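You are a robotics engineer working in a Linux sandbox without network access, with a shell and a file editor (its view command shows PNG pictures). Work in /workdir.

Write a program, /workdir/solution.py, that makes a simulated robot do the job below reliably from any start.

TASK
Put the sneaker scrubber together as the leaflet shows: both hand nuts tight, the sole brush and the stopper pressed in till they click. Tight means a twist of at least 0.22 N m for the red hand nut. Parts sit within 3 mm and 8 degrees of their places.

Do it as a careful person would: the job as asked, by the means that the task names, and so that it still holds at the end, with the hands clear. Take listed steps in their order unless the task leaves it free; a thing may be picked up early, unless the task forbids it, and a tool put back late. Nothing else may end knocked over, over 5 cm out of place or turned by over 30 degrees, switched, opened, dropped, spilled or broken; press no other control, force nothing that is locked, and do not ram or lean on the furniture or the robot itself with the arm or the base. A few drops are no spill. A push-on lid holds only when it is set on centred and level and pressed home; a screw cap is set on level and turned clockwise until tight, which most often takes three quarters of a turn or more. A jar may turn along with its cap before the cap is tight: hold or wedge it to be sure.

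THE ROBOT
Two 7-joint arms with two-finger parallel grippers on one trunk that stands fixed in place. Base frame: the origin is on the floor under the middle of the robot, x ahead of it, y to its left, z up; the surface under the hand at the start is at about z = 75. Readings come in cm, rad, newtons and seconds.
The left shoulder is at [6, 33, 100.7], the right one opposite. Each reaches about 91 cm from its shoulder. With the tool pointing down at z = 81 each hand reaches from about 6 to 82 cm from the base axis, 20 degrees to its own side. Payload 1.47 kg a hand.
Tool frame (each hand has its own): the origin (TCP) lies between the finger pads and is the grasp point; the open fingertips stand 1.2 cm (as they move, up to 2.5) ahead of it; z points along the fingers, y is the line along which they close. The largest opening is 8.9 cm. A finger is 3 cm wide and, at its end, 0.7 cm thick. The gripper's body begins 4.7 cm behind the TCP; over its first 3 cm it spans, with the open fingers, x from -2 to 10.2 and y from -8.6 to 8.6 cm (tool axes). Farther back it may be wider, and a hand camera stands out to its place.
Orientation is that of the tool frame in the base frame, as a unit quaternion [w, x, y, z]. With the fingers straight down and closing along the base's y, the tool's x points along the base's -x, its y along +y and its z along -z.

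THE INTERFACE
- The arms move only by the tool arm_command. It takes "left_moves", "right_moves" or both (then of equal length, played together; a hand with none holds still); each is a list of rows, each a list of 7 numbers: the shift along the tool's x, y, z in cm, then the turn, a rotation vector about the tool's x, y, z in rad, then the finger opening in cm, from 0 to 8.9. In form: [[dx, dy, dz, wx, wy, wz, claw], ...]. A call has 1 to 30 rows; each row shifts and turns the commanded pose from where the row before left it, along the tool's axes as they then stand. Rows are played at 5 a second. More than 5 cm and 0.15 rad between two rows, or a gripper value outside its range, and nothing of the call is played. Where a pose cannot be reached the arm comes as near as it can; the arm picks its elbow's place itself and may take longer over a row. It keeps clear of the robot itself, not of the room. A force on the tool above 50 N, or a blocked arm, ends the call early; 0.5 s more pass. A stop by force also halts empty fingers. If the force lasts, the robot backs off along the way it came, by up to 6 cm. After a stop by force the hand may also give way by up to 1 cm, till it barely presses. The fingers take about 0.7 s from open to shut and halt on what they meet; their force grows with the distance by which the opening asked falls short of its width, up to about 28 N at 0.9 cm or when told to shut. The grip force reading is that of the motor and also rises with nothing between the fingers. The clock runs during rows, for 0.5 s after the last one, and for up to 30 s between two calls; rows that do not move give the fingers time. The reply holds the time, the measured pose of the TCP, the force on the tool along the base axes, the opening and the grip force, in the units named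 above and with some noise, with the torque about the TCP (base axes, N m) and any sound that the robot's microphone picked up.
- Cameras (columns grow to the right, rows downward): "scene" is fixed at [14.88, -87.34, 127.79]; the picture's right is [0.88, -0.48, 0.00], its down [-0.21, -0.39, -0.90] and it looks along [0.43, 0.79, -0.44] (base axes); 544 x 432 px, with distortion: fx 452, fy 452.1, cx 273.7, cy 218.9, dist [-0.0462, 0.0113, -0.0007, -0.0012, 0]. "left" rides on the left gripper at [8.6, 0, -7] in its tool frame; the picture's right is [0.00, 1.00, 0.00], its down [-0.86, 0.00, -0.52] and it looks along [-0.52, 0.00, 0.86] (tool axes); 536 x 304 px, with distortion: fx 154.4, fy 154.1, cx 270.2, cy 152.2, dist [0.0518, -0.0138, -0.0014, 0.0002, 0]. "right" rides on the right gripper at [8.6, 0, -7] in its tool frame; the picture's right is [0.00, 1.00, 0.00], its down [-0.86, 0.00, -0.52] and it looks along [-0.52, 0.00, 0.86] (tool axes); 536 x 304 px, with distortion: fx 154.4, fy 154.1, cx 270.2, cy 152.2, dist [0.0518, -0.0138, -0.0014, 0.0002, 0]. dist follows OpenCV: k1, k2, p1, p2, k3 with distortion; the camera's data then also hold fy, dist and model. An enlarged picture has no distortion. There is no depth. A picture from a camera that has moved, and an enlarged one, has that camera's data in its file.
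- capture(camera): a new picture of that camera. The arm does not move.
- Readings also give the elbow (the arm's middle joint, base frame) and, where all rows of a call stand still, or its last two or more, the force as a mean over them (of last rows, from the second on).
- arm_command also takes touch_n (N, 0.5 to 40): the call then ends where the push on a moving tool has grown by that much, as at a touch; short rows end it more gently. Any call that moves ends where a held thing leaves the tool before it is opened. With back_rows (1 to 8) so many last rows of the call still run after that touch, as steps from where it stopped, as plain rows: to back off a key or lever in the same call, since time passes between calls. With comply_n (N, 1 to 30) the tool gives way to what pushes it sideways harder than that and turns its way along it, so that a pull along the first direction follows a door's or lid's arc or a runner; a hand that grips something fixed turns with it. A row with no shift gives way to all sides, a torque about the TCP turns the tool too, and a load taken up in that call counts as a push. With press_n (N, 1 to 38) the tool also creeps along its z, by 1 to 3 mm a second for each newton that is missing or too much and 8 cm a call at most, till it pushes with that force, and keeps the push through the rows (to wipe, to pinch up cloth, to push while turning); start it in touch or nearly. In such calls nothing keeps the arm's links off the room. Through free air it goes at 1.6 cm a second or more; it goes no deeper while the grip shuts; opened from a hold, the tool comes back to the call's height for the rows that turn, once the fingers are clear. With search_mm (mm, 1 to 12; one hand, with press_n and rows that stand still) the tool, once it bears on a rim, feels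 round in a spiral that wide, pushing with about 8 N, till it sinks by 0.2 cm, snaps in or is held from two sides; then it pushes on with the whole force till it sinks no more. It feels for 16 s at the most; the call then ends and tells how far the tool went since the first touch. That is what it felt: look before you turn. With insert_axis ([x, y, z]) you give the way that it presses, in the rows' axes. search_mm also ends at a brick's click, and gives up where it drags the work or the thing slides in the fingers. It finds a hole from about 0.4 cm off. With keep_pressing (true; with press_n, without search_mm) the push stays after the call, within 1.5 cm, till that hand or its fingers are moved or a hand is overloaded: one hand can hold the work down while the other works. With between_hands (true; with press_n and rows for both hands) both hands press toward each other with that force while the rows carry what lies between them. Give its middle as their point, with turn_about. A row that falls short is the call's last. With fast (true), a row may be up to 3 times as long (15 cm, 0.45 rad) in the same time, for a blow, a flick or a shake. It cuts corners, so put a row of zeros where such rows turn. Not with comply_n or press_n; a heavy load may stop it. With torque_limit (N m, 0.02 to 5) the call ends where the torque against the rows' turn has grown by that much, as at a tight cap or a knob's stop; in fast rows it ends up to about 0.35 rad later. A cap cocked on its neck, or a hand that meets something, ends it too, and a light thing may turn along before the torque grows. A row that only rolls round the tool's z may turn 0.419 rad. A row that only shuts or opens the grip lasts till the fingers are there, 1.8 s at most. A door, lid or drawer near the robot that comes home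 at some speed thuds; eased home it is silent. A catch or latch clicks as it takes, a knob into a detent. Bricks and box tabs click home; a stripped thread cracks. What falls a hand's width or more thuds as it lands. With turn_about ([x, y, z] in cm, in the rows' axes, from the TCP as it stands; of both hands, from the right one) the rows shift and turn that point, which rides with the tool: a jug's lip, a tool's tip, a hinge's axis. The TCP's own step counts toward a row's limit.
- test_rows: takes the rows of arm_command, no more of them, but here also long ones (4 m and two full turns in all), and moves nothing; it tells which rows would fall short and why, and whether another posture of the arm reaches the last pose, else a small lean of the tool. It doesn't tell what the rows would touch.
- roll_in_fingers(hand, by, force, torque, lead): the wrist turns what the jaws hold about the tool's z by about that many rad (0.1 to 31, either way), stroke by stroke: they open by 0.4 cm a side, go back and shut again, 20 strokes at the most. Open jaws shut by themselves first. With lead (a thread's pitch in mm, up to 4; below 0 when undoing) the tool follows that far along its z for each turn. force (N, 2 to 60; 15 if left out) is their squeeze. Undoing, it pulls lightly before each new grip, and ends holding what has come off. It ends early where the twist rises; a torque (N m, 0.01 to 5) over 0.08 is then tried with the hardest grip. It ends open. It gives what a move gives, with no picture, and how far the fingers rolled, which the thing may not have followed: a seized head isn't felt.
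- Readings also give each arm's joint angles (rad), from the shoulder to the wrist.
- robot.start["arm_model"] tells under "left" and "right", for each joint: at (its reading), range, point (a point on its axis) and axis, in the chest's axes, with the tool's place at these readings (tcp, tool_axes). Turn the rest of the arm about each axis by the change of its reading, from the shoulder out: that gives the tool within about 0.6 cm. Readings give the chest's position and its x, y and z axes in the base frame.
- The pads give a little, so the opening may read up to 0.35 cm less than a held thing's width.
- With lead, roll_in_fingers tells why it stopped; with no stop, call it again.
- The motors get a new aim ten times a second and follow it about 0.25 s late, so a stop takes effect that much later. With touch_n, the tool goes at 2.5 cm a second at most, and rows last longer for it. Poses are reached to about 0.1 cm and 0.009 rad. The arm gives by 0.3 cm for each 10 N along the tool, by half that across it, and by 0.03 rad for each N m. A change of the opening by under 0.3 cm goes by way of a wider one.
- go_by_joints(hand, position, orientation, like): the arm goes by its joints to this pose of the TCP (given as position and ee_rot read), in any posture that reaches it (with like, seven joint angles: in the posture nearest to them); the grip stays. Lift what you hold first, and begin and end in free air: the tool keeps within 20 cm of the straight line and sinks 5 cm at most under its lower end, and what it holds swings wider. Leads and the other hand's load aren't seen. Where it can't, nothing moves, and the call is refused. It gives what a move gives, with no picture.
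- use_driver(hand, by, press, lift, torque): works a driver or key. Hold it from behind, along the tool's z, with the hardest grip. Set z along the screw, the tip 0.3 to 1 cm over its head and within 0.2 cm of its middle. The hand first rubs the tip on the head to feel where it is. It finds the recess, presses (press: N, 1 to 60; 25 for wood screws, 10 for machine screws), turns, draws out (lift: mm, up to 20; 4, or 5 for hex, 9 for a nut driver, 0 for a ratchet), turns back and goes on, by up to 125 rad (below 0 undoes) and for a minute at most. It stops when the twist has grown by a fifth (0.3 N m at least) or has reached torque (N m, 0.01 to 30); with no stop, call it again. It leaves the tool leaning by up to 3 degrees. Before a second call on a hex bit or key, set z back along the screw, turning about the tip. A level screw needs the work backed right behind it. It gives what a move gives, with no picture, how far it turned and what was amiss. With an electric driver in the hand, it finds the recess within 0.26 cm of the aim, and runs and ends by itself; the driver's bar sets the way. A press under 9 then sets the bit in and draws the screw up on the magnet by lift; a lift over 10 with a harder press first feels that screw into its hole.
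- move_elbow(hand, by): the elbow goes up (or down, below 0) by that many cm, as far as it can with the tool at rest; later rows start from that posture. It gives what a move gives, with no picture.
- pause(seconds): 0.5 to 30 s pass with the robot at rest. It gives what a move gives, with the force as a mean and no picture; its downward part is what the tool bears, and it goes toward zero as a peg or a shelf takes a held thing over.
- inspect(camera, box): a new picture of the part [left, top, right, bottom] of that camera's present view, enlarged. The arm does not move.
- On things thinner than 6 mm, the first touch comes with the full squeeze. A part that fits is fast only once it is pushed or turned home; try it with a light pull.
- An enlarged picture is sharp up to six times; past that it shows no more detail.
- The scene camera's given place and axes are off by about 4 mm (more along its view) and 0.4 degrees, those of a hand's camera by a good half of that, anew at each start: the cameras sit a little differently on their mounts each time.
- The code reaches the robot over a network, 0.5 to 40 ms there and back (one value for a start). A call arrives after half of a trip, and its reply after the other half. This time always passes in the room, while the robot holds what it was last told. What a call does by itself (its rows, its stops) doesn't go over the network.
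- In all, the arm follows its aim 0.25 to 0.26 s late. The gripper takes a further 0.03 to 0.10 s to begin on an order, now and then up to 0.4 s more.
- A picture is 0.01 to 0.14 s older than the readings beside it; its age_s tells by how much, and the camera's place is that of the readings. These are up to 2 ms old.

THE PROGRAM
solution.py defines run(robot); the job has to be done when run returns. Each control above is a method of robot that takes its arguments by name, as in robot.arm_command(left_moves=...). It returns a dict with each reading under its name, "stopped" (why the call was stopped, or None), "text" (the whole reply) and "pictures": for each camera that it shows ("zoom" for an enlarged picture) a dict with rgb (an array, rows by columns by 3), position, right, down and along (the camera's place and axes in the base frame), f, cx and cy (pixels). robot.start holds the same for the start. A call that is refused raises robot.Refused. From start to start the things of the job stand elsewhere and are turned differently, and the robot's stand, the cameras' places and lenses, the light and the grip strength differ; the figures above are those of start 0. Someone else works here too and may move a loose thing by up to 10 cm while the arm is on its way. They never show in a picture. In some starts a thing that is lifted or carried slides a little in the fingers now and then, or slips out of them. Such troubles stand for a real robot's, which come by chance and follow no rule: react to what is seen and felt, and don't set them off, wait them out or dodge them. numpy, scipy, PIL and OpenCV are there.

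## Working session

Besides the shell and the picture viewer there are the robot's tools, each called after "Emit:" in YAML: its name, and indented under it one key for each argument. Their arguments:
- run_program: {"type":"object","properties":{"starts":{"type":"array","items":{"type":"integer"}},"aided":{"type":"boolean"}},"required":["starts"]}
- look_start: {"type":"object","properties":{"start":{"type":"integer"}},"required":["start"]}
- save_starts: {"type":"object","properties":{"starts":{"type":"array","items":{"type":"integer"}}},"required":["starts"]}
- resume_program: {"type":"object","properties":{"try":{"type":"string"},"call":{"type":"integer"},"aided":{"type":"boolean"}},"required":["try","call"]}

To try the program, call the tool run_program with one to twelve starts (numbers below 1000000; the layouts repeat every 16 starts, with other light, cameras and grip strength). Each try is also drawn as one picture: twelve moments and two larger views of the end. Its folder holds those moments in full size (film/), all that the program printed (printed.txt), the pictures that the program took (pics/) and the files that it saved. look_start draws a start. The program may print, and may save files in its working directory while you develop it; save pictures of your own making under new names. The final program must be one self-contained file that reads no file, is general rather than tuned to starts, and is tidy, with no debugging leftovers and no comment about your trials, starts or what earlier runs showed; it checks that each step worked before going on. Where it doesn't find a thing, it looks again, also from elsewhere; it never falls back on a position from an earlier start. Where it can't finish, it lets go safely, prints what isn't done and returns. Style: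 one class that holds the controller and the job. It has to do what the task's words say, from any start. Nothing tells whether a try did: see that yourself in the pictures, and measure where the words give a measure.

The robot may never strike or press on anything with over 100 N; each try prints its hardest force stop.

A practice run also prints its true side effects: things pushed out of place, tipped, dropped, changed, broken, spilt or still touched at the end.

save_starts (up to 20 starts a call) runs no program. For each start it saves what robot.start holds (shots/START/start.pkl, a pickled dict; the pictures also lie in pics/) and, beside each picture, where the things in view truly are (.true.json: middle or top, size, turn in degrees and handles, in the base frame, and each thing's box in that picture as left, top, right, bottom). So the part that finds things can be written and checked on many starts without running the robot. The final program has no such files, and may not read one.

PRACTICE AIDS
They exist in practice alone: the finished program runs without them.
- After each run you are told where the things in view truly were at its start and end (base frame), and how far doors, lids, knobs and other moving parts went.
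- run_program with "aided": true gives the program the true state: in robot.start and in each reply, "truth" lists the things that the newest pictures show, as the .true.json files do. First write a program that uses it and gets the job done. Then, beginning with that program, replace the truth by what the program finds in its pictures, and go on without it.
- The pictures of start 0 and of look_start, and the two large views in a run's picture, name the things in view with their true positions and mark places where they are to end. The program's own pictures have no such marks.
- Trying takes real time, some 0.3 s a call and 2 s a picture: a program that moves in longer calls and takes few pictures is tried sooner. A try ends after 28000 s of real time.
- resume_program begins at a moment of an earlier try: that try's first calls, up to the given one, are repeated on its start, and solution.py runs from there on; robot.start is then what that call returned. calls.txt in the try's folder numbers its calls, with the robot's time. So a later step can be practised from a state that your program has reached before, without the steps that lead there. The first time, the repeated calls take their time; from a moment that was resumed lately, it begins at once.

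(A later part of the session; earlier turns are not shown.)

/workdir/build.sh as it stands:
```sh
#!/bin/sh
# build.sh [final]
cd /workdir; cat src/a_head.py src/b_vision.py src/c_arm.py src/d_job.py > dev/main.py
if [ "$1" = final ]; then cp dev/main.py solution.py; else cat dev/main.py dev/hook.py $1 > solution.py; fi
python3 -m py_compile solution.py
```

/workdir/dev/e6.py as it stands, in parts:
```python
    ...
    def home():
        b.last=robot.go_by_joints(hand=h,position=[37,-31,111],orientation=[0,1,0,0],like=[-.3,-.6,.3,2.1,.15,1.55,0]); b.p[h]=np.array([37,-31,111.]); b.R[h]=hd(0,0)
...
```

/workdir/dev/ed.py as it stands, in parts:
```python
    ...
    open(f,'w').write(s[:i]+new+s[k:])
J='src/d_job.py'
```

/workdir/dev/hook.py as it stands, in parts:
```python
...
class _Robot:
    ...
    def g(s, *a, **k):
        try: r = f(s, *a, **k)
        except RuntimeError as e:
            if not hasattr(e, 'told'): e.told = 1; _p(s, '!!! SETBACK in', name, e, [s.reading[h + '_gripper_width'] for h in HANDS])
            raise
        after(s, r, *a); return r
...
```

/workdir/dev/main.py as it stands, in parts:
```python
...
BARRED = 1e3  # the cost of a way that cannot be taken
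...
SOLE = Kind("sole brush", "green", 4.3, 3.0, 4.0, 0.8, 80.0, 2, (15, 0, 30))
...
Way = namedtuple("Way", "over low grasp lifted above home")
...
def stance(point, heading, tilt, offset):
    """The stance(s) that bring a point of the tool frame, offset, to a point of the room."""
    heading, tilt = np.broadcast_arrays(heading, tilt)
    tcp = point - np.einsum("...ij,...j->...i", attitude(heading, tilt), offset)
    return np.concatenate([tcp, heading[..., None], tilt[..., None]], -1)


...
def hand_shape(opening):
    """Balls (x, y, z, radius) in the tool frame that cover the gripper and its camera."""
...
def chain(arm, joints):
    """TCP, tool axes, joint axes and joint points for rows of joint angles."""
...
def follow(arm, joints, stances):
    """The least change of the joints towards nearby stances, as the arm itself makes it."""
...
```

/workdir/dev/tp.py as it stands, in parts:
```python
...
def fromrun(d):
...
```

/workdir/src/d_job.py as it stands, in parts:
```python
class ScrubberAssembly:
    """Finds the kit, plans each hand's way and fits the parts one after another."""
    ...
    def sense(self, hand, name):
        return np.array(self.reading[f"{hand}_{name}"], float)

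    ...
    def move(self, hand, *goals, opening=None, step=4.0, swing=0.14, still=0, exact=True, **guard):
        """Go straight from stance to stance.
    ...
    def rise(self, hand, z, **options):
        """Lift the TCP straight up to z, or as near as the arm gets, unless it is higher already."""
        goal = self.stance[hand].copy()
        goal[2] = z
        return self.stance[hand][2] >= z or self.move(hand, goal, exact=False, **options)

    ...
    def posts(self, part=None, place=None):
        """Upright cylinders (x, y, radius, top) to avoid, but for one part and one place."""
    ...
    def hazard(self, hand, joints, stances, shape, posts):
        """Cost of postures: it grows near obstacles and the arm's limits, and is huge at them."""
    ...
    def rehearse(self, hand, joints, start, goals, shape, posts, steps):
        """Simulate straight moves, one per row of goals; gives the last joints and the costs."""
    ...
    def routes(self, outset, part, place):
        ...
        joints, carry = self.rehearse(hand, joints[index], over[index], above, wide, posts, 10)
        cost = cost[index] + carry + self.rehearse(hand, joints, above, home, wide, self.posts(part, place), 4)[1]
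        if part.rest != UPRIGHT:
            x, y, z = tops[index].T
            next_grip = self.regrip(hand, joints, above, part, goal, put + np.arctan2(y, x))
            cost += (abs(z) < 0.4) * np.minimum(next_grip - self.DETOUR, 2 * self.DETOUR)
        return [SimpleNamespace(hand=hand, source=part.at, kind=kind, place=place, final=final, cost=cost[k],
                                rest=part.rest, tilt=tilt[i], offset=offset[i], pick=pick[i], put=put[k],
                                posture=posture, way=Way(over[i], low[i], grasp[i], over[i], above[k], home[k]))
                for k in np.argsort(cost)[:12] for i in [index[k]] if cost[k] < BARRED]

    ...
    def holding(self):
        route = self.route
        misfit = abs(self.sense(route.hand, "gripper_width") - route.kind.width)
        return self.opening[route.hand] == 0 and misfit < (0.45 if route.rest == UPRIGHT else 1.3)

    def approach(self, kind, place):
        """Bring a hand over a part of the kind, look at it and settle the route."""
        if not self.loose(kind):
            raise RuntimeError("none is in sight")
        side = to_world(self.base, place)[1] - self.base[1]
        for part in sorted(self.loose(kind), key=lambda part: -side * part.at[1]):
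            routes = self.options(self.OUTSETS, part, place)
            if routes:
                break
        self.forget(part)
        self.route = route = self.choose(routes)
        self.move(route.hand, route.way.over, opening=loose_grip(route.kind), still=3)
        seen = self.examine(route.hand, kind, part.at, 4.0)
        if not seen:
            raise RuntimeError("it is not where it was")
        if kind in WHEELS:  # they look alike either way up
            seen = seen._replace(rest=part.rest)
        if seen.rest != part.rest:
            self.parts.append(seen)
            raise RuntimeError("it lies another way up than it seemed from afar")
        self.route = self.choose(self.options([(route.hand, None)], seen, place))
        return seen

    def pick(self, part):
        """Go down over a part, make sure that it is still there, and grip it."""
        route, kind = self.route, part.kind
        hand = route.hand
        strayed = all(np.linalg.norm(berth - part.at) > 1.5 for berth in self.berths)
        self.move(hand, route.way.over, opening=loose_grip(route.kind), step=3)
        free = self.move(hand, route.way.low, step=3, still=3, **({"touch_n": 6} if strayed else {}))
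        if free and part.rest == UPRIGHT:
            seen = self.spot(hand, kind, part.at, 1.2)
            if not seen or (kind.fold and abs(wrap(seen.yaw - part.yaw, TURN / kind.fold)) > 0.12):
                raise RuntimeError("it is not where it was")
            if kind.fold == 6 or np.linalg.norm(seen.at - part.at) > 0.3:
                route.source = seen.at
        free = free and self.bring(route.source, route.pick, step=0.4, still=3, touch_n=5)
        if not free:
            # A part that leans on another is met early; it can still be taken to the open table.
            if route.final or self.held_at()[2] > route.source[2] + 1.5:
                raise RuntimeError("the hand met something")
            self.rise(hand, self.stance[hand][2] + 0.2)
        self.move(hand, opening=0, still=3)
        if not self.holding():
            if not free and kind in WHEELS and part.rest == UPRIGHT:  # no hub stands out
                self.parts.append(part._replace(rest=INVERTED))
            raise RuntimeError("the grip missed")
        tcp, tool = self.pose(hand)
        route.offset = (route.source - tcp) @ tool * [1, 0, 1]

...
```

```bash
cd /workdir; grep -v "spot\|fit_base" runs/027_start4/log.txt | cut -c1-330 | head -60; cat runs/027_start4/printed.txt | head -30
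```

```text
   62.0 #41 base [54.98  1.13  4.57] leaflet [73.   -6.    0.05] {'left': array([-0.15, -0.07, -0.18,  0.  , -0.  ,  0.  ]), 'right': array([-0.38,  0.02, -0.01, -0.  ,  0.01,  0.  ])}
   62.0 #41 [('hand nut', 70.4, -34.6, 0.99), ('sole brush', 38.9, 3.3, 0.98), ('hand nut', 42.7, 12.0, 0.91), ('blue spacer', 68.0, -0.5, 0.74), ('orange ring', 60.3, 22.4, 0.74), ('white brush', 50.2, -23.3, 0.73), ('orange ring', 31.9, -13.3, 0.73), ('steel ring', 39.7, -20.7, 0.72), ('steel ring', 36.2, 17.0, 0.72), ('blue s
   73.8 #44 route sole brush left dq 0.01 cost 83.1 tilt/pick/put [ 55. -41.  49.] ('DETOUR', array([36.29,  3.6 ,  0.  ]))
  104.6 #57 route sole brush left dq 0.01 cost 23.3 tilt/pick/put [ -35. -131.   19.] ('DETOUR', array([36.29,  3.6 ,  0.  ]))
  136.3 #65    > arm_command ['stopped in row 9 (left hand): TOUCH']
  148.7 #72 [('hand nut', 42.7, 11.9, 0.87), ('sole brush', 36.3, 3.6, 0.86), ('orange ring', 31.8, -13.3, 0.7), ('steel ring', 36.3, 16.9, 0.65), ('white brush', 32.9, 27.8, 0.63), ('steel ring', 39.6, -20.7, 0.49), ('hand nut', 70.4, -34.6, 0.99), ('blue spacer', 68.0, -0.5, 0.74), ('orange ring', 60.3, 22.4, 0.74), ('white br
  151.8 #74 route sole brush left dq 0.01 cost 5.7 tilt/pick/put [  15.  -70. -188.] 
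  154.9 #76 !!! SETBACK in install it lies another way up than it seemed from afar [5.27, 8.88]
  159.8 #82 route sole brush left dq 0.01 cost 63.6 tilt/pick/put [  65.   19. -101.] ('DETOUR', array([44.49, 25.32,  0.  ]))
  166.5 #85 route sole brush left cost 62.7 tilt/pick/put [  65.   19. -101.] ('DETOUR', array([44.49, 25.32,  0.  ]))
  182.6 #89 PICKED 8.01
  182.6 #90    > arm_command ['the left forearm leant on something, up to 50 N', 'hardest press of base, trunk or arm so far: 46 N', 'stopped in row 17 (left hand): the arm was blocked']
  187.2 #91    > arm_command ['hardest press of base, trunk or arm so far: 46 N']
  189.3 #91 !!! SETBACK in install stopped in row 17 (left hand): the arm was blocked; the commanded pose is now the measured one [8.01, 8.88]
  189.3 #92    > arm_command ['hardest press of base, trunk or arm so far: 46 N']
  190.1 #93    > arm_command ['hardest press of base, trunk or arm so far: 46 N']
  192.2 #94    > arm_command ['hardest press of base, trunk or arm so far: 46 N']
  192.9 #95    > arm_command ['hardest press of base, trunk or arm so far: 46 N', 'stopped in row 12 (left hand): TOUCH']
  195.9 #96    > arm_command ['hardest press of base, trunk or arm so far: 46 N']
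  196.8 #97    > arm_command ['hardest press of base, trunk or arm so far: 46 N']
  199.3 #98    > arm_command ['hardest press of base, trunk or arm so far: 46 N']
  200.1 #99    > arm_command ['hardest press of base, trunk or arm so far: 46 N']
  200.8 #100    > go_by_joints ['hardest press of base, trunk or arm so far: 46 N']
  203.7 #102    > arm_command ['hardest press of base, trunk or arm so far: 46 N']
  206.9 #103 [('hand nut', 42.8, 11.9, 0.87), ('sole brush', 36.4, 3.7, 0.87), ('orange ring', 31.8, -13.3, 0.71), ('steel ring', 36.3, 16.9, 0.65), ('steel ring', 39.7, -20.7, 0.53), ('white brush', 32.9, 27.8, 0.63), ('hand nut', 70.4, -34.6, 0.99), ('blue spacer', 68.0, -0.5, 0.74), ('orange ring', 60.3, 22.4, 0.74), ('white 
  206.9 #104    > go_by_joints ['hardest press of base, trunk or arm so far: 46 N']
  209.9 #105 route sole brush left dq 0.01 cost 19.7 tilt/pick/put [  30. -160.  -98.] ('DETOUR', array([44.49, 25.32,  0.  ]))
  209.9 #106    > arm_command ['hardest press of base, trunk or arm so far: 46 N']
  216.0 #107 !!! SETBACK in install it lies another way up than it seemed from afar [8.92, 8.88]
  216.0 #108    > arm_command ['hardest press of base, trunk or arm so far: 46 N']
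  216.7 #109    > arm_command ['hardest press of base, trunk or arm so far: 46 N']
  217.4 #110    > arm_command ['hardest press of base, trunk or arm so far: 46 N']
  218.2 #111    > go_by_joints ['hardest press of base, trunk or arm so far: 46 N']
  221.3 #113 route sole brush left dq 0.01 cost 103.7 tilt/pick/put [  65.   19. -101.] ('DETOUR', array([44.49, 25.32,  0.  ]))
  221.3 #114    > arm_command ['hardest press of base, trunk or arm so far: 46 N']
  228.1 #116 route sole brush left cost 102.8 tilt/pick/put [  65.   19. -101.] ('DETOUR', array([44.49, 25.32,  0.  ]))
  228.1 #117    > arm_command ['hardest press of base, trunk or arm so far: 46 N']
  229.9 #118    > arm_command ['hardest press of base, trunk or arm so far: 46 N']
  239.3 #119    > arm_command ['hardest press of base, trunk or arm so far: 46 N']
  242.6 #120    > arm_command ['hardest press of base, trunk or arm so far: 46 N']
  244.4 #120 PICKED 7.99
  244.4 #121    > arm_command ['the left forearm leant on something, up to 22 N', 'hardest press of base, trunk or arm so far: 46 N', 'stopped in row 17 (left hand): the arm was blocked (forearm on something outside)']
  249.1 #122    > arm_command ['hardest press of base, trunk or arm so far: 46 N']
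  250.9 #122 !!! SETBACK in install stopped in row 17 (left hand): the arm was blocked (forearm on something outside); the commanded pose is now the measured one [7.99, 8.88]
  250.9 #123    > arm_command ['hardest press of base, trunk or arm so far: 46 N']
  251.6 #124    > arm_command ['hardest press of base, trunk or arm so far: 46 N']
  253.8 #125    > arm_command ['hardest press of base, trunk or arm so far: 46 N']
  254.5 #126    > arm_command ['hardest press of base, trunk or arm so far: 46 N', 'stopped in row 12 (left hand): TOUCH']
  257.5 #127    > arm_command ['hardest press of base, trunk or arm so far: 46 N']
  258.4 #128    > arm_command ['hardest press of base, trunk or arm so far: 46 N']
  261.1 #129    > arm_command ['hardest press of base, trunk or arm so far: 46 N']
  261.8 #130    > arm_command ['hardest press of base, trunk or arm so far: 46 N']
  262.5 #131    > go_by_joints ['hardest press of base, trunk or arm so far: 46 N']
  265.4 #133    > arm_command ['hardest press of base, trunk or arm so far: 46 N']
  268.6 #134 [('hand nut', 42.8, 11.9, 0.89), ('sole brush', 36.4, 3.6, 0.87), ('orange ring', 31.8, -13.4, 0.71), ('steel ring', 36.3, 16.9, 0.66), ('white brush', 32.9, 27.7, 0.54), ('steel ring', 39.7, -20.7, 0.46), ('hand nut', 70.4, -34.6, 0.99), ('blue spacer', 68.0, -0.5, 0.74), ('orange ring', 60.3, 22.4, 0.74), ('white 
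  268.6 #135    > go_by_joints ['hardest press of base, trunk or arm so far: 46 N']
  271.8 #136 route sole brush right dq 0.02 cost 20.3 tilt/pick/put [ 30. 109.  -8.] ('DETOUR', array([ 58.28, -34.56,   0.  ]))
  271.8 #137    > arm_command ['hardest press of base, trunk or arm so far: 46 N']
  276.7 #138 !!! SETBACK in install it lies another way up than it seemed from afar [8.85, 5.29]
  276.7 #139    > arm_command ['hardest press of base, trunk or arm so far: 46 N']
sole brush: it lies another way up than it seemed from afar
  pick sole  I [36.  4.] [ 65. -25.] detour [172]
sole brush: stopped in row 17 (left hand): the arm was blocked; the commanded pose is now the measured one
sole brush: it lies another way up than it seemed from afar
  pick sole  I [36.  4.] [ 65. -25.] detour [180]
sole brush: stopped in row 17 (left hand): the arm was blocked (forearm on something outside); the commanded pose is now the measured one
sole brush: it lies another way up than it seemed from afar
  pick sole  I [36.  4.] [-35.  55.] detour [180]
sole brush: it lies another way up than it seemed from afar
  pick sole  L [36.  4.] [-35.  55.] detour [90]
  pick sole  U [37.  4.] [15. 15.] final [0]
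Traceback (most recent call last):
  File "solution.py", line 1389, in run
    print('sole', any(job.attempt(*STEPS[1]) for _ in range(12))); job.todo.pop(1)
                  ~~~^^^^^^^^^^^^^^^^^^^^^^^^^^^^^^^^^^^^^^^^^^^
  File "solution.py", line 1389, in <genexpr>
    print('sole', any(job.attempt(*STEPS[1]) for _ in range(12))); job.todo.pop(1)
                      ~~~~~~~~~~~^^^^^^^^^^^
  File "solution.py", line 1277, in attempt
    return self.install(kind, place)
           ~~~~~~~~~~~~^^^^^^^^^^^^^
  File "solution.py", line 1324, in g
    after(s, r, *a); return r
    ~~~~~^^^^^^^^^^
  File "solution.py", line 1346, in _save
    pickle.dump(d, open('state%04d.pkl' % s.robot.n, 'wb')); _p(s, 'DONE', a[0].name)
```

```bash
cd /workdir; cat dev/chain.py; cat dev/util.py | head -60; cat dev/RUNS
```

```text
from dev.tp import *
from multiprocessing import Pool
def one(a):
    d,seed=a; rng=np.random.default_rng(seed+hash(int(d.split('start')[1]))*100)
    j=fromrun(d);i=1 if os.environ.get('SOLE') else rng.choice([4,5,6,7,10,11]) if os.environ.get('WHEEL') else rng.choice([0,0,8,9,14,15,14,15])
    for _ in range(i):
        k,pl=j.todo[0];side=to_world(j.base,pl)[1]-j.base[1]
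        j.forget(sorted(j.loose(k),key=lambda p:-side*p.at[1])[0]);j.todo.pop(0)
    k,pl=j.todo[0];side=to_world(j.base,pl)[1]-j.base[1];p=sorted(j.loose(k),key=lambda p:-side*p.at[1])[0]
    for _ in range(400):
        at=p.at+rng.uniform(0,1)*(at_height(to_world(j.base,pl),75)-p.at)+rng.uniform(0,10)*spin(rng.uniform(0,7))[:,0]
        a,b,_=to_frame(j.base,at);be,asd,_=to_frame(j.leaflet,at)
        gap=min([outside(abs(a)-14.5,abs(b)-6.5),outside(-be,abs(asd)-21),j.wall-at[1],at[0]-26,90-np.hypot(*at[:2]),j.room(at[None])[0]]+[np.linalg.norm(o.at-at)-o.kind.radius for o in j.parts if o is not p])-k.radius
        if gap>(0.3 if k is not SOLE else -0.3): break
    j.forget(p);p=p._replace(at=at,yaw=rng.uniform(0,TURN),rest=INVERTED if k in WHEELS or k is not BLUE and rng.random()<.35 else LYING)
    o=f'{d[-2:]} {k.name[:4]} gap {gap:.1f}'
    for go in range(7):
        o+=f' | {"ULI"[p.rest]} {p.at[:2].round()} {np.degrees(wrap(p.yaw)):.0f}'
        R=sorted(j.options(j.OUTSETS,p,pl),key=lambda r:r.cost)
        if not R: return -1,o+' NONE'
        r=R[0]
        if r.final: return go,o
        o+=f' {r.hand[0]} {np.degrees([r.tilt,r.way.home[4]]).round()} c{r.cost:.0f}'
        ax={0:UP,2:-UP,1:Rotation.from_euler('yz',[lean(k),p.yaw]).apply(UP)}[p.rest]
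        ax=attitude(*r.way.home[3:])@(ax@attitude(*r.way.grasp[3:]))
        p=p._replace(at=at_height(to_world(j.base,r.place),75),yaw=(np.arctan2(ax[1],ax[0]) if abs(ax[2])<.4 else p.yaw+r.put-r.pick)+rng.normal(0,.1 if k is not SOLE else .01),rest=LYING if abs(ax[2])<.4 else UPRIGHT if ax[2]>0 or k in (BLUE,ORANGE) else INVERTED)
    return -2,o+' LOOP'
if __name__=='__main__':
    cv2.setNumThreads(1)
    with Pool() as P: R=P.map(one,[(d,s) for s in range(int(sys.argv[1])) for d in sys.argv[2:]],1)
    print(np.unique([r[0] for r in R],return_counts=True))
    for r in [r for r in R if r[0]<0 or r[0]>3][:30]: print(r[1][:260])
import sys,pickle,numpy as np,cv2
sys.path.insert(0,'/workdir/dev')
from lib0 import *
np.set_printoptions(precision=3,suppress=True,linewidth=160)
def load(f): return pickle.load(open(f,'rb'))
def rect(c,o,ex,ey,xr,yr,s,grid=1,gain=1.):
    xs=np.arange(xr[0],xr[1],1/s);ys=np.arange(yr[0],yr[1],1/s)
    P=np.asarray(o,float)+xs[None,:,None]*np.asarray(ex,float)+ys[:,None,None]*np.asarray(ey,float)
    uv=proj(c,P).astype(np.float32)
    im=cv2.remap(c['rgb'][...,::-1].copy(),uv[...,0],uv[...,1],cv2.INTER_CUBIC)
    im=np.clip(im*gain,0,255).astype(np.uint8)
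    if grid:
        ov=im.copy()
        for x in np.arange(np.ceil(xr[0]/grid)*grid,xr[1],grid):
            u=int(round((x-xr[0])*s)); cv2.line(ov,(u,0),(u,im.shape[0]),(0,255,255)); cv2.putText(im,f'{x:g}',(u+1,10),0,.38,(0,0,255));cv2.putText(ov,f'{x:g}',(u+1,10),0,.38,(0,0,255))
        for y in np.arange(np.ceil(yr[0]/grid)*grid,yr[1],grid):
            v=int(round((y-yr[0])*s)); cv2.line(ov,(0,v),(im.shape[1],v),(0,255,255)); cv2.putText(im,f'{y:g}',(0,v-2),0,.38,(0,0,255));cv2.putText(ov,f'{y:g}',(0,v-2),0,.38,(0,0,255))
        im=cv2.addWeighted(im,.75,ov,.25,0)
    return im
def tile(ims,cols):
    h=max(i.shape[0] for i in ims);w=max(i.shape[1] for i in ims)
    W=np.zeros((h*((len(ims)+cols-1)//cols),w*cols,3),np.uint8)
    for k,i in enumerate(ims):
        if i.ndim==2: i=np.dstack([i]*3)
        W[h*(k//cols):h*(k//cols)+i.shape[0],w*(k%cols):w*(k%cols)+i.shape[1]]=i
    return W
runs/014_start16 runs/018_start33 runs/016_start18 runs/017_start19 runs/018_start36 runs/018_start37 runs/017_start22 runs/014_start23 runs/018_start24 runs/014_start25 runs/018_start26 runs/016_start27 runs/017_start28 runs/018_start29 runs/017_start30 runs/018_start31
```

```bash
cd /workdir; sed -n 80,93p runs/027_start4/calls.txt | cut -c1-400; cat dev/tp.py | head -50; ls runs/027_start4 | head -80 | tr '\n' ' '
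```

```text
80 159.8 s go_by_joints
81 159.8 s inspect
82 163.8 s test_rows
83 166.5 s arm_command
84 166.6 s inspect
85 167.7 s test_rows
86 168.4 s arm_command
87 177.9 s arm_command
88 181.3 s arm_command
89 182.6 s arm_command
90 187.2 s arm_command
91 189.3 s arm_command
92 190.1 s arm_command
93 192.2 s arm_command
import pickle,time,sys
from dev.main import *
from lay import truth
np.set_printoptions(precision=2,suppress=True,linewidth=170)
def mk(s):
    st=pickle.load(open(f'shots/{s}/start.pkl','rb'))
    j=ScrubberAssembly(SimpleNamespace(start=st)); j.reading=dict(st)
    for h in HANDS:
        home=np.array([46.0, 31.0 * HANDS[h], 110.0, 0.0, 0.5]);q=np.array([j.EASY])
        for _ in range(4): q=follow(j.arms[h],q,home[None])
        j.reading[h+'_joint angles']=q[0]; j.stance[h]=home
    return j
def fill(j,s):
    for t in truth(s):
        if t['name']=='scrubber base': j.base=np.array([*t['centre'][:2],np.radians(t['yaw'])]);continue
        k=[k for k in KINDS if t['name'].split()[0]==k.name.split()[0] or t['name'].endswith(k.name)][0]
        j.parts.append(SimpleNamespace(kind=k,at=np.array([*t['centre'][:2],75]),yaw=np.radians(t['yaw']),score=.8))
    j.leaflet=np.array([min(j.base[0]+18,83),j.base[1],0])
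def sim(j,verbose=True):
    o=[]
    while j.todo:
        k,pl=j.todo[0];side=to_world(j.base,pl)[1]-j.base[1]
        for part in sorted(j.loose(k),key=lambda p:-side*p.at[1])[:1]:
            R=sorted([r for h in j.OUTSETS for r in j.routes(h,part,pl)],key=lambda r:r.cost)
            j.parts=[p for p in j.parts if p is not part]
            if not R: o.append(f'{k.name[:4]} NONE {part.at[:2]}')
            elif R[0].cost>12 or R[0].posture is j.TUCKED or round(np.degrees(R[0].tilt))!=k.tilts[0]: r=R[0];o.append(f'{k.name[:4]} {r.hand[0]}{"T"*(r.posture is j.TUCKED)} {r.cost:.0f} {np.degrees([r.tilt,r.pick,r.put]).round().astype(int)}')
        if k is NUT:
            R=sorted([r for h in HANDS for r in j.strokes(h,pl)],key=lambda r:r.cost)
            o.append('scr NONE' if not R else f'scr {R[0].hand[0]} {np.degrees([R[0].tilt,R[0].pick,R[0].put]).round().astype(int)}')
        j.todo.pop(0)
    return o

import glob,os
def fromrun(d):
    s=int(d.split('start')[1]);j=mk(s%16)
    st=pickle.load(open(sorted(glob.glob(d+'/state*.pkl'))[0],'rb'));j.base=st['base'];j.mounts=st['mounts']
    V=[]
    for f in sorted(glob.glob(d+'/v*.pkl'))[:9]:
        v=pickle.load(open(f,'rb'));v['rgb']=np.float32(v['rgb']/v['white']);v.setdefault('middle',v['eye']*[1,1,0]-[1,0,0]);V.append(mounted(v,j.mounts[v['hand']]))
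    c=d+'/cache2.pkl'
    if not os.path.exists(c):
        j.leaflet=find_leaflet(V,j.base);j.note_parts(V,[TABLE])
        pickle.dump((j.leaflet,[dict(p._asdict(),kind=KINDS.index(p.kind)) for p in j.parts],find_wall(V,[p.at for p in j.parts]),find_clutter(V,[p.at for p in j.parts],j.parts)),open(c,'wb'))
    j.leaflet,P,j.wall,j.clutter=pickle.load(open(c,'rb'));j.parts=[Part(**dict(p,kind=KINDS[p['kind']])) for p in P];j.berths=[p.at for p in j.parts]
    return j
if __name__=='__main__':
  for d in sys.argv[1:]:
    j=fromrun(d);t=time.time();print(d[-8:],len(j.parts),j.wall,'; '.join(sim(j)),round(time.time()-t))
calls.txt film film.png log.txt pics printed.txt s0076.pkl s0084.pkl s0107.pkl s0115.pkl s0138.pkl s0146.pkl s0165.pkl s0173.pkl s0192.pkl s0196.pkl s0202.pkl solution.py state0206.pkl truth.pkl v0006.pkl v0008.pkl v0010.pkl v0013.pkl v0015.pkl v0017.pkl v0019.pkl v0021.pkl v0023.pkl v0025.pkl v0027.pkl v0029.pkl v0031.pkl v0035.pkl v0037.pkl v0039.pkl v0041.pkl v0070.pkl v0072.pkl v0076.pkl v0081.pkl v0084.pkl v0101.pkl v0103.pkl v0107.pkl v0112.pkl v0115.pkl v0132.pkl v0134.pkl v0138.pkl v0143.pkl v0146.pkl v0159.pkl v0161.pkl v0165.pkl v0170.pkl v0173.pkl v0186.pkl v0188.pkl v0192.pkl v0196.pkl v0202.pkl 
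```

```bash
cd /workdir; cat > dev/x_probe.py <<'EOF'

def run(robot):
    job = ScrubberAssembly(robot); h = "left"; job.opening[h] = 0
    def tell(tag, q0=None):
        q = job.sense(h, 'joint angles')
        print(tag, job.stance[h], 'q', q, 'elbow', job.sense(h, 'elbow'))
        if q0 is not None:
            p = follow(job.arms[h], follow(job.arms[h], q0[None], job.stance[h][None]), job.stance[h][None])
            print('      predicted', p[0], chain(job.arms[h], p)[3][0, 3])
        return q
    q = tell('start')
    for z in (85, 92, 100):
        job.rise(h, z); q = tell('rise', q)
    a = job.stance[h].copy(); b = np.array([44.5, 25.3, 100, np.radians(-101), np.radians(-25)])
    for s in (.08, .16, .24, .32):
        job.move(h, a + s * (b - a), step=3); q = tell('carry %.2f' % s, q)
EOF
./build.sh dev/x_probe.py
```

```text
(no output)
```

Emit:
resume_program:
  try: "027_start4"
  call: 89
  aided: true

```text
start 4: the program ran to its end; ended at 189 s after 7 calls; force stops 0; side effects: sole block is still touched; picture: runs/028_start4/film.png
truly, at the start (base frame, cm): scrubber base middle [55.0, 1.1, 85.0], turned -98.0 degrees; orange splash ring middle [31.8, -13.3, 75.5], turned 0.0 degrees; orange splash ring middle [60.3, 22.4, 75.5], turned -173.0 degrees; black brush middle [52.7, 33.7, 76.6], turned -28.0 degrees; black brush middle [46.0, -34.5, 76.6], turned -113.0 degrees; yellow brush middle [62.5, -23.6, 76.6], turned 96.0 degrees; yellow brush middle [79.3, 25.8, 76.6], turned -76.0 degrees; blue spacer middle [67.9, -0.4, 75.9], turned 148.0 degrees; blue spacer middle [60.4, -44.1, 75.9], turned 25.0 degrees; white brush middle [32.8, 27.9, 76.6], turned 16.0 degrees; white brush middle [50.1, -23.3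, 76.6], turned -107.0 degrees; steel clamp ring middle [39.6, -20.6, 75.4], turned -2.0 degrees; steel clamp ring middle [36.2, 16.9, 75.4], turned 97.0 degrees; red hand nut middle [42.7, 12.0, 76.2], turned -157.0 degrees; red hand nut middle [70.3, -34.5, 76.2], turned 62.0 degrees; green sole brush middle [38.8, 3.4, 76.5], turned -41.0 degrees
truly, at the end (base frame, cm): scrubber base middle [55.0, 1.1, 85.0], turned -98.0 degrees; orange splash ring middle [31.8, -13.3, 75.5], turned 0.0 degrees; orange splash ring middle [60.3, 22.4, 75.5], turned -173.0 degrees; black brush middle [52.7, 33.7, 76.6], turned -28.0 degrees; black brush middle [46.0, -34.5, 76.6], turned -113.0 degrees; yellow brush middle [62.5, -23.6, 76.6], turned 96.0 degrees; yellow brush middle [79.3, 25.8, 76.6], turned -76.0 degrees; blue spacer middle [67.9, -0.4, 75.9], turned 148.0 degrees; blue spacer middle [60.4, -44.1, 75.9], turned 25.0 degrees; white brush middle [32.8, 27.9, 76.6], turned 16.0 degrees; white brush middle [50.1, -23.3, 76.6], turned -107.0 degrees; steel clamp ring middle [39.6, -20.6, 75.4], turned -2.0 degrees; steel clamp ring middle [36.2, 16.9, 75.4], turned 97.0 degrees; red hand nut middle [42.7, 12.0, 76.2], turned -157.0 degrees; red hand nut middle [70.3, -34.5, 76.2], turned 62.0 degrees; green sole brush middle [38.5, 10.2, 98.5], turned -19.0 degrees
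start [35.6   3.4  77.8   0.34  1.13] q [-0.78 -0.88  2.06  2.46 -0.76  0.54  2.46] elbow [ -7.67  12.78 117.29]
rise [35.6   3.4  85.    0.34  1.13] q [-0.6  -0.69  1.83  2.52 -0.83  0.66  2.34] elbow [ -7.57  17.47 122.54]
      predicted [-0.6  -0.69  1.84  2.51 -0.82  0.67  2.34] [ -7.26  17.67 122.53]
rise [35.6   3.4  92.    0.34  1.13] q [-0.33 -0.56  1.54  2.52 -0.84  0.81  2.19] elbow [ -6.97  23.17 125.48]
      predicted [-0.33 -0.53  1.54  2.51 -0.88  0.83  2.21] [ -6.14  23.22 126.08]
rise [ 35.6    3.4  100.     0.34   1.13] q [-0.04 -0.57  1.2   2.48 -0.8   0.92  1.98] elbow [ -7.94  27.37 126.49]
      predicted [ 0.   -0.51  1.17  2.47 -0.84  0.96  2.01] [ -6.57  28.16 127.26]
carry 0.08 [ 36.31   5.15 100.     0.17   1.01] q [ 0.18 -0.62  0.86  2.62 -0.79  0.68  1.76] elbow [ -8.64  31.89 126.37]
      predicted [ 0.21 -0.6   0.83  2.62 -0.82  0.7   1.79] [ -8.14  32.08 126.9 ]
carry 0.16 [ 37.02   6.9  100.     0.     0.88] q [ 0.33 -0.65  0.56  2.73 -0.74  0.5   1.47] elbow [ -8.43  34.82 126.56]
      predicted [ 0.35 -0.65  0.54  2.73 -0.74  0.5   1.47] [ -8.25  35.29 126.75]
carry 0.24 [ 37.74   8.66 100.    -0.17   0.76] q [ 0.52 -0.65  0.24  2.77 -0.63  0.43  1.09] elbow [ -6.44  38.8  127.28]
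      predicted [ 0.52 -0.66  0.23  2.77 -0.63  0.44  1.09] [ -6.6   38.84 127.04]
carry 0.32 [ 38.45  10.41 100.    -0.33   0.63] q [ 0.71 -0.66 -0.06  2.76 -0.48  0.48  0.68] elbow [ -4.43  41.88 127.11]
      predicted [ 0.71 -0.66 -0.06  2.76 -0.49  0.48  0.69] [ -4.31  42.24 127.06]
```

```bash
cd /workdir; cat > dev/z10.py <<'EOF'
from dev.tp import *
j=fromrun('runs/027_start4'); print('wall',j.wall)
h='left'
a=np.array([35.6,3.4,100,.34,1.13]); b=np.array([44.5,25.3,100,np.radians(-101),np.radians(-25)])
wide=hand_shape(8.9); posts=j.posts()
for steps in (10,30):
  q,c=j.rehearse(h,j.EASY,j.stance[h],a[None],wide,posts,steps); print('plan at over',q,c)
  for name,q0 in (('plan',q[0]),('actual',np.array([-0.04,-0.57,1.2,2.48,-0.8,0.92,1.98]))):
    q=q0[None]
    for s in np.arange(1,steps+1)/steps:
        st=(a+s*(b-a))[None]; q=follow(j.arms[h],q,st); P=chain(j.arms[h],q)[3][0]
        if round(s*steps)%(steps//10)==0: print(name,'%.1f'%s,q[0],P[3],P[4],j.hazard(h,q,st,wide,posts))
EOF
python3 -m dev.z10
```

```text
Traceback (most recent call last):
  File "/workdir/dev/z10.py", line 2, in <module>
    j=fromrun('runs/027_start4'); print('wall',j.wall)
  File "/workdir/dev/tp.py", line 37, in fromrun
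    st=pickle.load(open(sorted(glob.glob(d+'/state*.pkl'))[0],'rb'));j.base=st['base'];j.mounts=st['mounts']
EOFError: Ran out of input
```

```bash
cd /workdir; ls runs/027_start4/film
```

```text
00_0s.png
01_19s.png
02_44s.png
03_62s.png
04_94s.png
05_113s.png
06_152s.png
07_189s.png
08_239s.png
09_285s.png
10_356s.png
11_416s.png
```

```bash
cd /workdir; sed -i 's/027_start4/018_start36/' dev/z10.py; python3 -m dev.z10
```

```text
wall 53.0
plan at over [[-0.32 -1.4   1.39  2.51  0.4   0.74  1.09]] [1.03]
plan 0.1 [-0.2  -1.18  1.24  2.69  0.45  0.51  0.81] [-18.93  22.91 113.5 ] [ 12.63   8.03 109.56] [0.02]
plan 0.2 [-0.05 -0.95  0.98  2.78  0.45  0.39  0.47] [-15.86  27.43 120.15] [ 15.1   13.02 111.96] [0.36]
plan 0.3 [ 0.1  -0.79  0.64  2.78  0.43  0.44  0.11] [-12.13  31.6  124.29] [ 18.29  16.8  114.86] [0.34]
plan 0.4 [ 0.19 -0.68  0.38  2.69  0.38  0.61 -0.21] [ -8.74  33.75 126.56] [ 22.25  19.63 118.03] [0.02]
plan 0.5 [ 0.21 -0.56  0.23  2.55  0.3   0.82 -0.46] [ -5.27  34.13 128.24] [ 26.65  21.47 120.89] [0.]
plan 0.6 [ 0.21 -0.44  0.16  2.41  0.2   1.01 -0.65] [ -1.68  33.75 129.46] [ 30.86  22.17 123.1 ] [0.]
plan 0.7 [ 0.21 -0.33  0.14  2.28  0.07  1.16 -0.82] [  1.5   33.17 130.14] [ 34.25  21.81 124.49] [0.]
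plan 0.8 [ 0.21 -0.25  0.15  2.19 -0.07  1.26 -0.96] [  3.76  32.65 130.39] [ 36.35  20.74 125.02] [0.]
plan 0.9 [ 0.22 -0.21  0.17  2.17 -0.23  1.3  -1.09] [  4.74  32.34 130.44] [ 36.92  19.52 124.68] [0.]
plan 1.0 [ 0.23 -0.22  0.19  2.21 -0.4   1.27 -1.21] [  4.34  32.33 130.42] [ 36.    18.81 123.5 ] [0.]
actual 0.1 [ 0.26 -0.61  0.75  2.65 -0.81  0.65  1.72] [ -8.09  33.06 126.94] [ 15.93  10.48 114.84] [0.]
actual 0.2 [ 0.46 -0.65  0.36  2.75 -0.72  0.47  1.31] [ -7.1   37.46 127.07] [ 18.7   16.65 115.47] [0.22]
actual 0.3 [ 0.71 -0.66 -0.03  2.76 -0.58  0.48  0.83] [ -4.31  42.08 127.11] [ 21.47  20.82 116.34] [54.83]
actual 0.4 [ 0.92 -0.67 -0.34  2.68 -0.44  0.63  0.39] [ -1.25  45.42 126.76] [ 24.73  23.39 118.23] [1251.76]
actual 0.5 [ 1.06 -0.64 -0.53  2.55 -0.35  0.83  0.04] [  1.51  46.28 126.96] [ 28.51  24.74 120.63] [1316.92]
actual 0.6 [ 1.15 -0.56 -0.66  2.4  -0.3   1.03 -0.24] [  4.08  45.24 127.77] [ 32.29  24.93 122.84] [1238.47]
actual 0.7 [ 1.23 -0.46 -0.74  2.27 -0.3   1.21 -0.49] [  6.19  43.05 128.72] [ 35.4   24.02 124.44] [1102.59]
actual 0.8 [ 1.28 -0.36 -0.79  2.18 -0.36  1.33 -0.71] [  7.6   40.69 129.41] [ 37.3   22.43 125.2 ] [14.89]
actual 0.9 [ 1.31 -0.31 -0.8   2.15 -0.46  1.39 -0.88] [  8.22  39.19 129.73] [ 37.78  20.82 125.05] [1.44]
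actual 1.0 [ 1.31 -0.31 -0.78  2.19 -0.63  1.41 -1.01] [  8.13  39.22 129.74] [ 36.89  19.88 124.07] [1.54]
plan at over [[-0.32 -1.4   1.39  2.51  0.4   0.74  1.08]] [1.04]
plan 0.1 [-0.2  -1.18  1.24  2.69  0.45  0.51  0.81] [-18.96  22.88 113.43] [ 12.62   8.01 109.54] [0.02]
plan 0.2 [-0.05 -0.95  0.98  2.78  0.45  0.39  0.47] [-15.86  27.42 120.14] [ 15.1   13.01 111.95] [0.36]
plan 0.3 [ 0.09 -0.79  0.65  2.77  0.43  0.44  0.1 ] [-12.19  31.5  124.24] [ 18.28  16.76 114.86] [0.33]
plan 0.4 [ 0.17 -0.68  0.4   2.69  0.39  0.62 -0.22] [ -8.89  33.45 126.48] [ 22.22  19.53 118.04] [0.02]
plan 0.5 [ 0.18 -0.56  0.25  2.55  0.32  0.82 -0.47] [ -5.43  33.73 128.19] [ 26.62  21.36 120.91] [0.]
plan 0.6 [ 0.18 -0.44  0.19  2.41  0.21  1.01 -0.67] [ -1.82  33.35 129.43] [ 30.83  22.08 123.11] [0.]
plan 0.7 [ 0.17 -0.33  0.17  2.28  0.09  1.16 -0.83] [  1.39  32.84 130.12] [ 34.23  21.74 124.49] [0.]
plan 0.8 [ 0.17 -0.25  0.19  2.19 -0.06  1.26 -0.97] [  3.66  32.4  130.38] [ 36.33  20.68 125.02] [0.]
plan 0.9 [ 0.18 -0.21  0.21  2.17 -0.22  1.3  -1.1 ] [  4.65  32.13 130.43] [ 36.9   19.47 124.67] [0.]
plan 1.0 [ 0.19 -0.23  0.23  2.21 -0.39  1.27 -1.22] [  4.24  32.11 130.41] [ 35.97  18.77 123.48] [0.]
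actual 0.1 [ 0.23 -0.63  0.77  2.65 -0.78  0.63  1.7 ] [ -8.61  32.68 126.64] [ 15.84  10.49 114.71] [0.]
actual 0.2 [ 0.44 -0.65  0.39  2.76 -0.69  0.46  1.29] [ -7.5   37.07 126.93] [ 18.59  16.61 115.35] [0.24]
actual 0.3 [ 0.67 -0.66  0.    2.77 -0.53  0.47  0.79] [ -4.8   41.54 127.1 ] [ 21.29  20.7  116.23] [31.14]
actual 0.4 [ 0.87 -0.66 -0.29  2.69 -0.39  0.62  0.35] [ -1.9   44.61 126.95] [ 24.5   23.18 118.18] [1195.71]
actual 0.5 [ 1.   -0.62 -0.48  2.55 -0.3   0.82  0.  ] [  0.85  45.38 127.28] [ 28.31  24.52 120.63] [1248.24]
actual 0.6 [ 1.09 -0.53 -0.6   2.4  -0.26  1.02 -0.28] [  3.42  44.24 128.14] [ 32.12  24.7  122.85] [1171.72]
actual 0.7 [ 1.15 -0.43 -0.68  2.27 -0.26  1.2  -0.53] [  5.57  42.02 129.07] [ 35.24  23.8  124.44] [51.64]
actual 0.8 [ 1.19 -0.33 -0.72  2.18 -0.32  1.31 -0.74] [  7.03  39.7  129.69] [ 37.16  22.23 125.18] [4.35]
actual 0.9 [ 1.21 -0.28 -0.72  2.15 -0.43  1.38 -0.91] [  7.69  38.3  129.95] [ 37.65  20.66 125.  ] [0.]
actual 1.0 [ 1.21 -0.29 -0.7   2.19 -0.6   1.39 -1.04] [  7.58  38.35 129.94] [ 36.77  19.76 124.01] [0.]
```

View /workdir/runs/027_start4/film/07_189s.png

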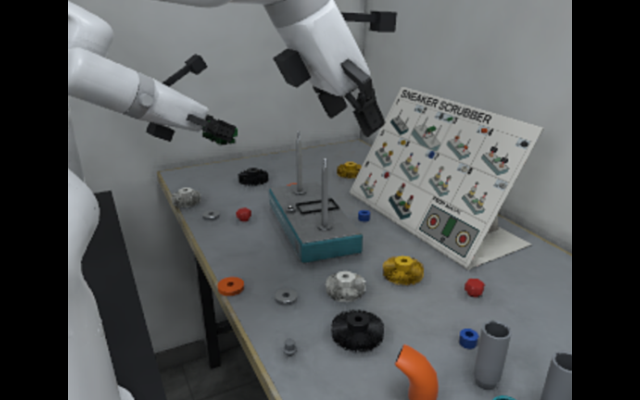

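```bash
cd /workdir; cat dev/ed.py; python3 - <<'EOF'
p='src/d_job.py'; s=open(p).read()
s=s.replace('''    def approach(self, kind, place):''','''    def room_to_carry(self):
        """Whether the route is still free from the posture that the arm has in fact come into."""
        hand, way = self.route.hand, self.route.way
        setting = hand_shape(self.route.kind.width), self.posts(), 10
        joints, _ = self.rehearse(hand, self.sense(hand, "joint angles"), way.grasp, way.over[None], *setting)
        _, costs = self.rehearse(hand, joints, way.over, way.above[None], *setting)
        return costs[0] < BARRED + self.DETOUR

    def approach(self, kind, place):''')
s=s.replace('''        self.move(hand, opening=0, still=3)
        if not self.holding():
            if not free and kind''','''        if not self.room_to_carry():
            raise RuntimeError("the arm has no room to carry it from here")
        self.move(hand, opening=0, still=3)
        if not self.holding():
            if not free and kind''')
s=s.replace('way=Way(over[i], low[i], grasp[i], over[i], above[k], home[k]))','way=Way(over[i], low[i], grasp[i], over[i], above[k], home[k]))')
s=s.replace('way.grasp, way.over[None], *setting','way.grasp, way.lifted[None], *setting').replace('joints, way.over, way.above[None]','joints, way.lifted, way.above[None]')
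open(p,'w').write(s)
EOF
grep -n "room_to_carry" src/d_job.py; awk 'length>120' src/*.py; cat > dev/z11.py <<'EOF'
from dev.tp import *
j=fromrun('runs/018_start36'); h='left'
a=np.array([35.6,3.4,100,.34,1.13]); b=np.array([44.5,25.3,100,np.radians(-101),np.radians(-25)]); g=a-[0,0,22.2,0,0]
j.route=SimpleNamespace(hand=h,kind=SOLE._replace(width=8),way=Way(a,g,g,a,b,b))
j.reading['left_joint angles']=[-0.78,-0.88,2.06,2.46,-0.76,0.54,2.46]
t=time.process_time();print(j.room_to_carry(),time.process_time()-t)
q,_=j.rehearse(h,j.EASY,j.stance[h],a[None],hand_shape(8),j.posts(),10);q,_=j.rehearse(h,q,a,g[None],hand_shape(8),j.posts(),10)
j.reading['left_joint angles']=q[0];print(q,j.room_to_carry())
EOF
./build.sh dev/x_flip.py; python3 -m dev.z11
```

```text
def sub(f,*pairs):
    s=open(f).read()
    for a,b in pairs:
        assert s.count(a)==1,(a,s.count(a))
        s=s.replace(a,b)
    open(f,'w').write(s)
def between(f,a,b,new):
    s=open(f).read();i=s.index(a);k=s.index(b,i) if b else len(s)
    open(f,'w').write(s[:i]+new+s[k:])
J='src/d_job.py'
436:    def room_to_carry(self):
486:        if not self.room_to_carry():
False 0.020599987999999958
[[-0.46 -1.5   2.01  2.47  0.65  0.49  1.43]] True
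```

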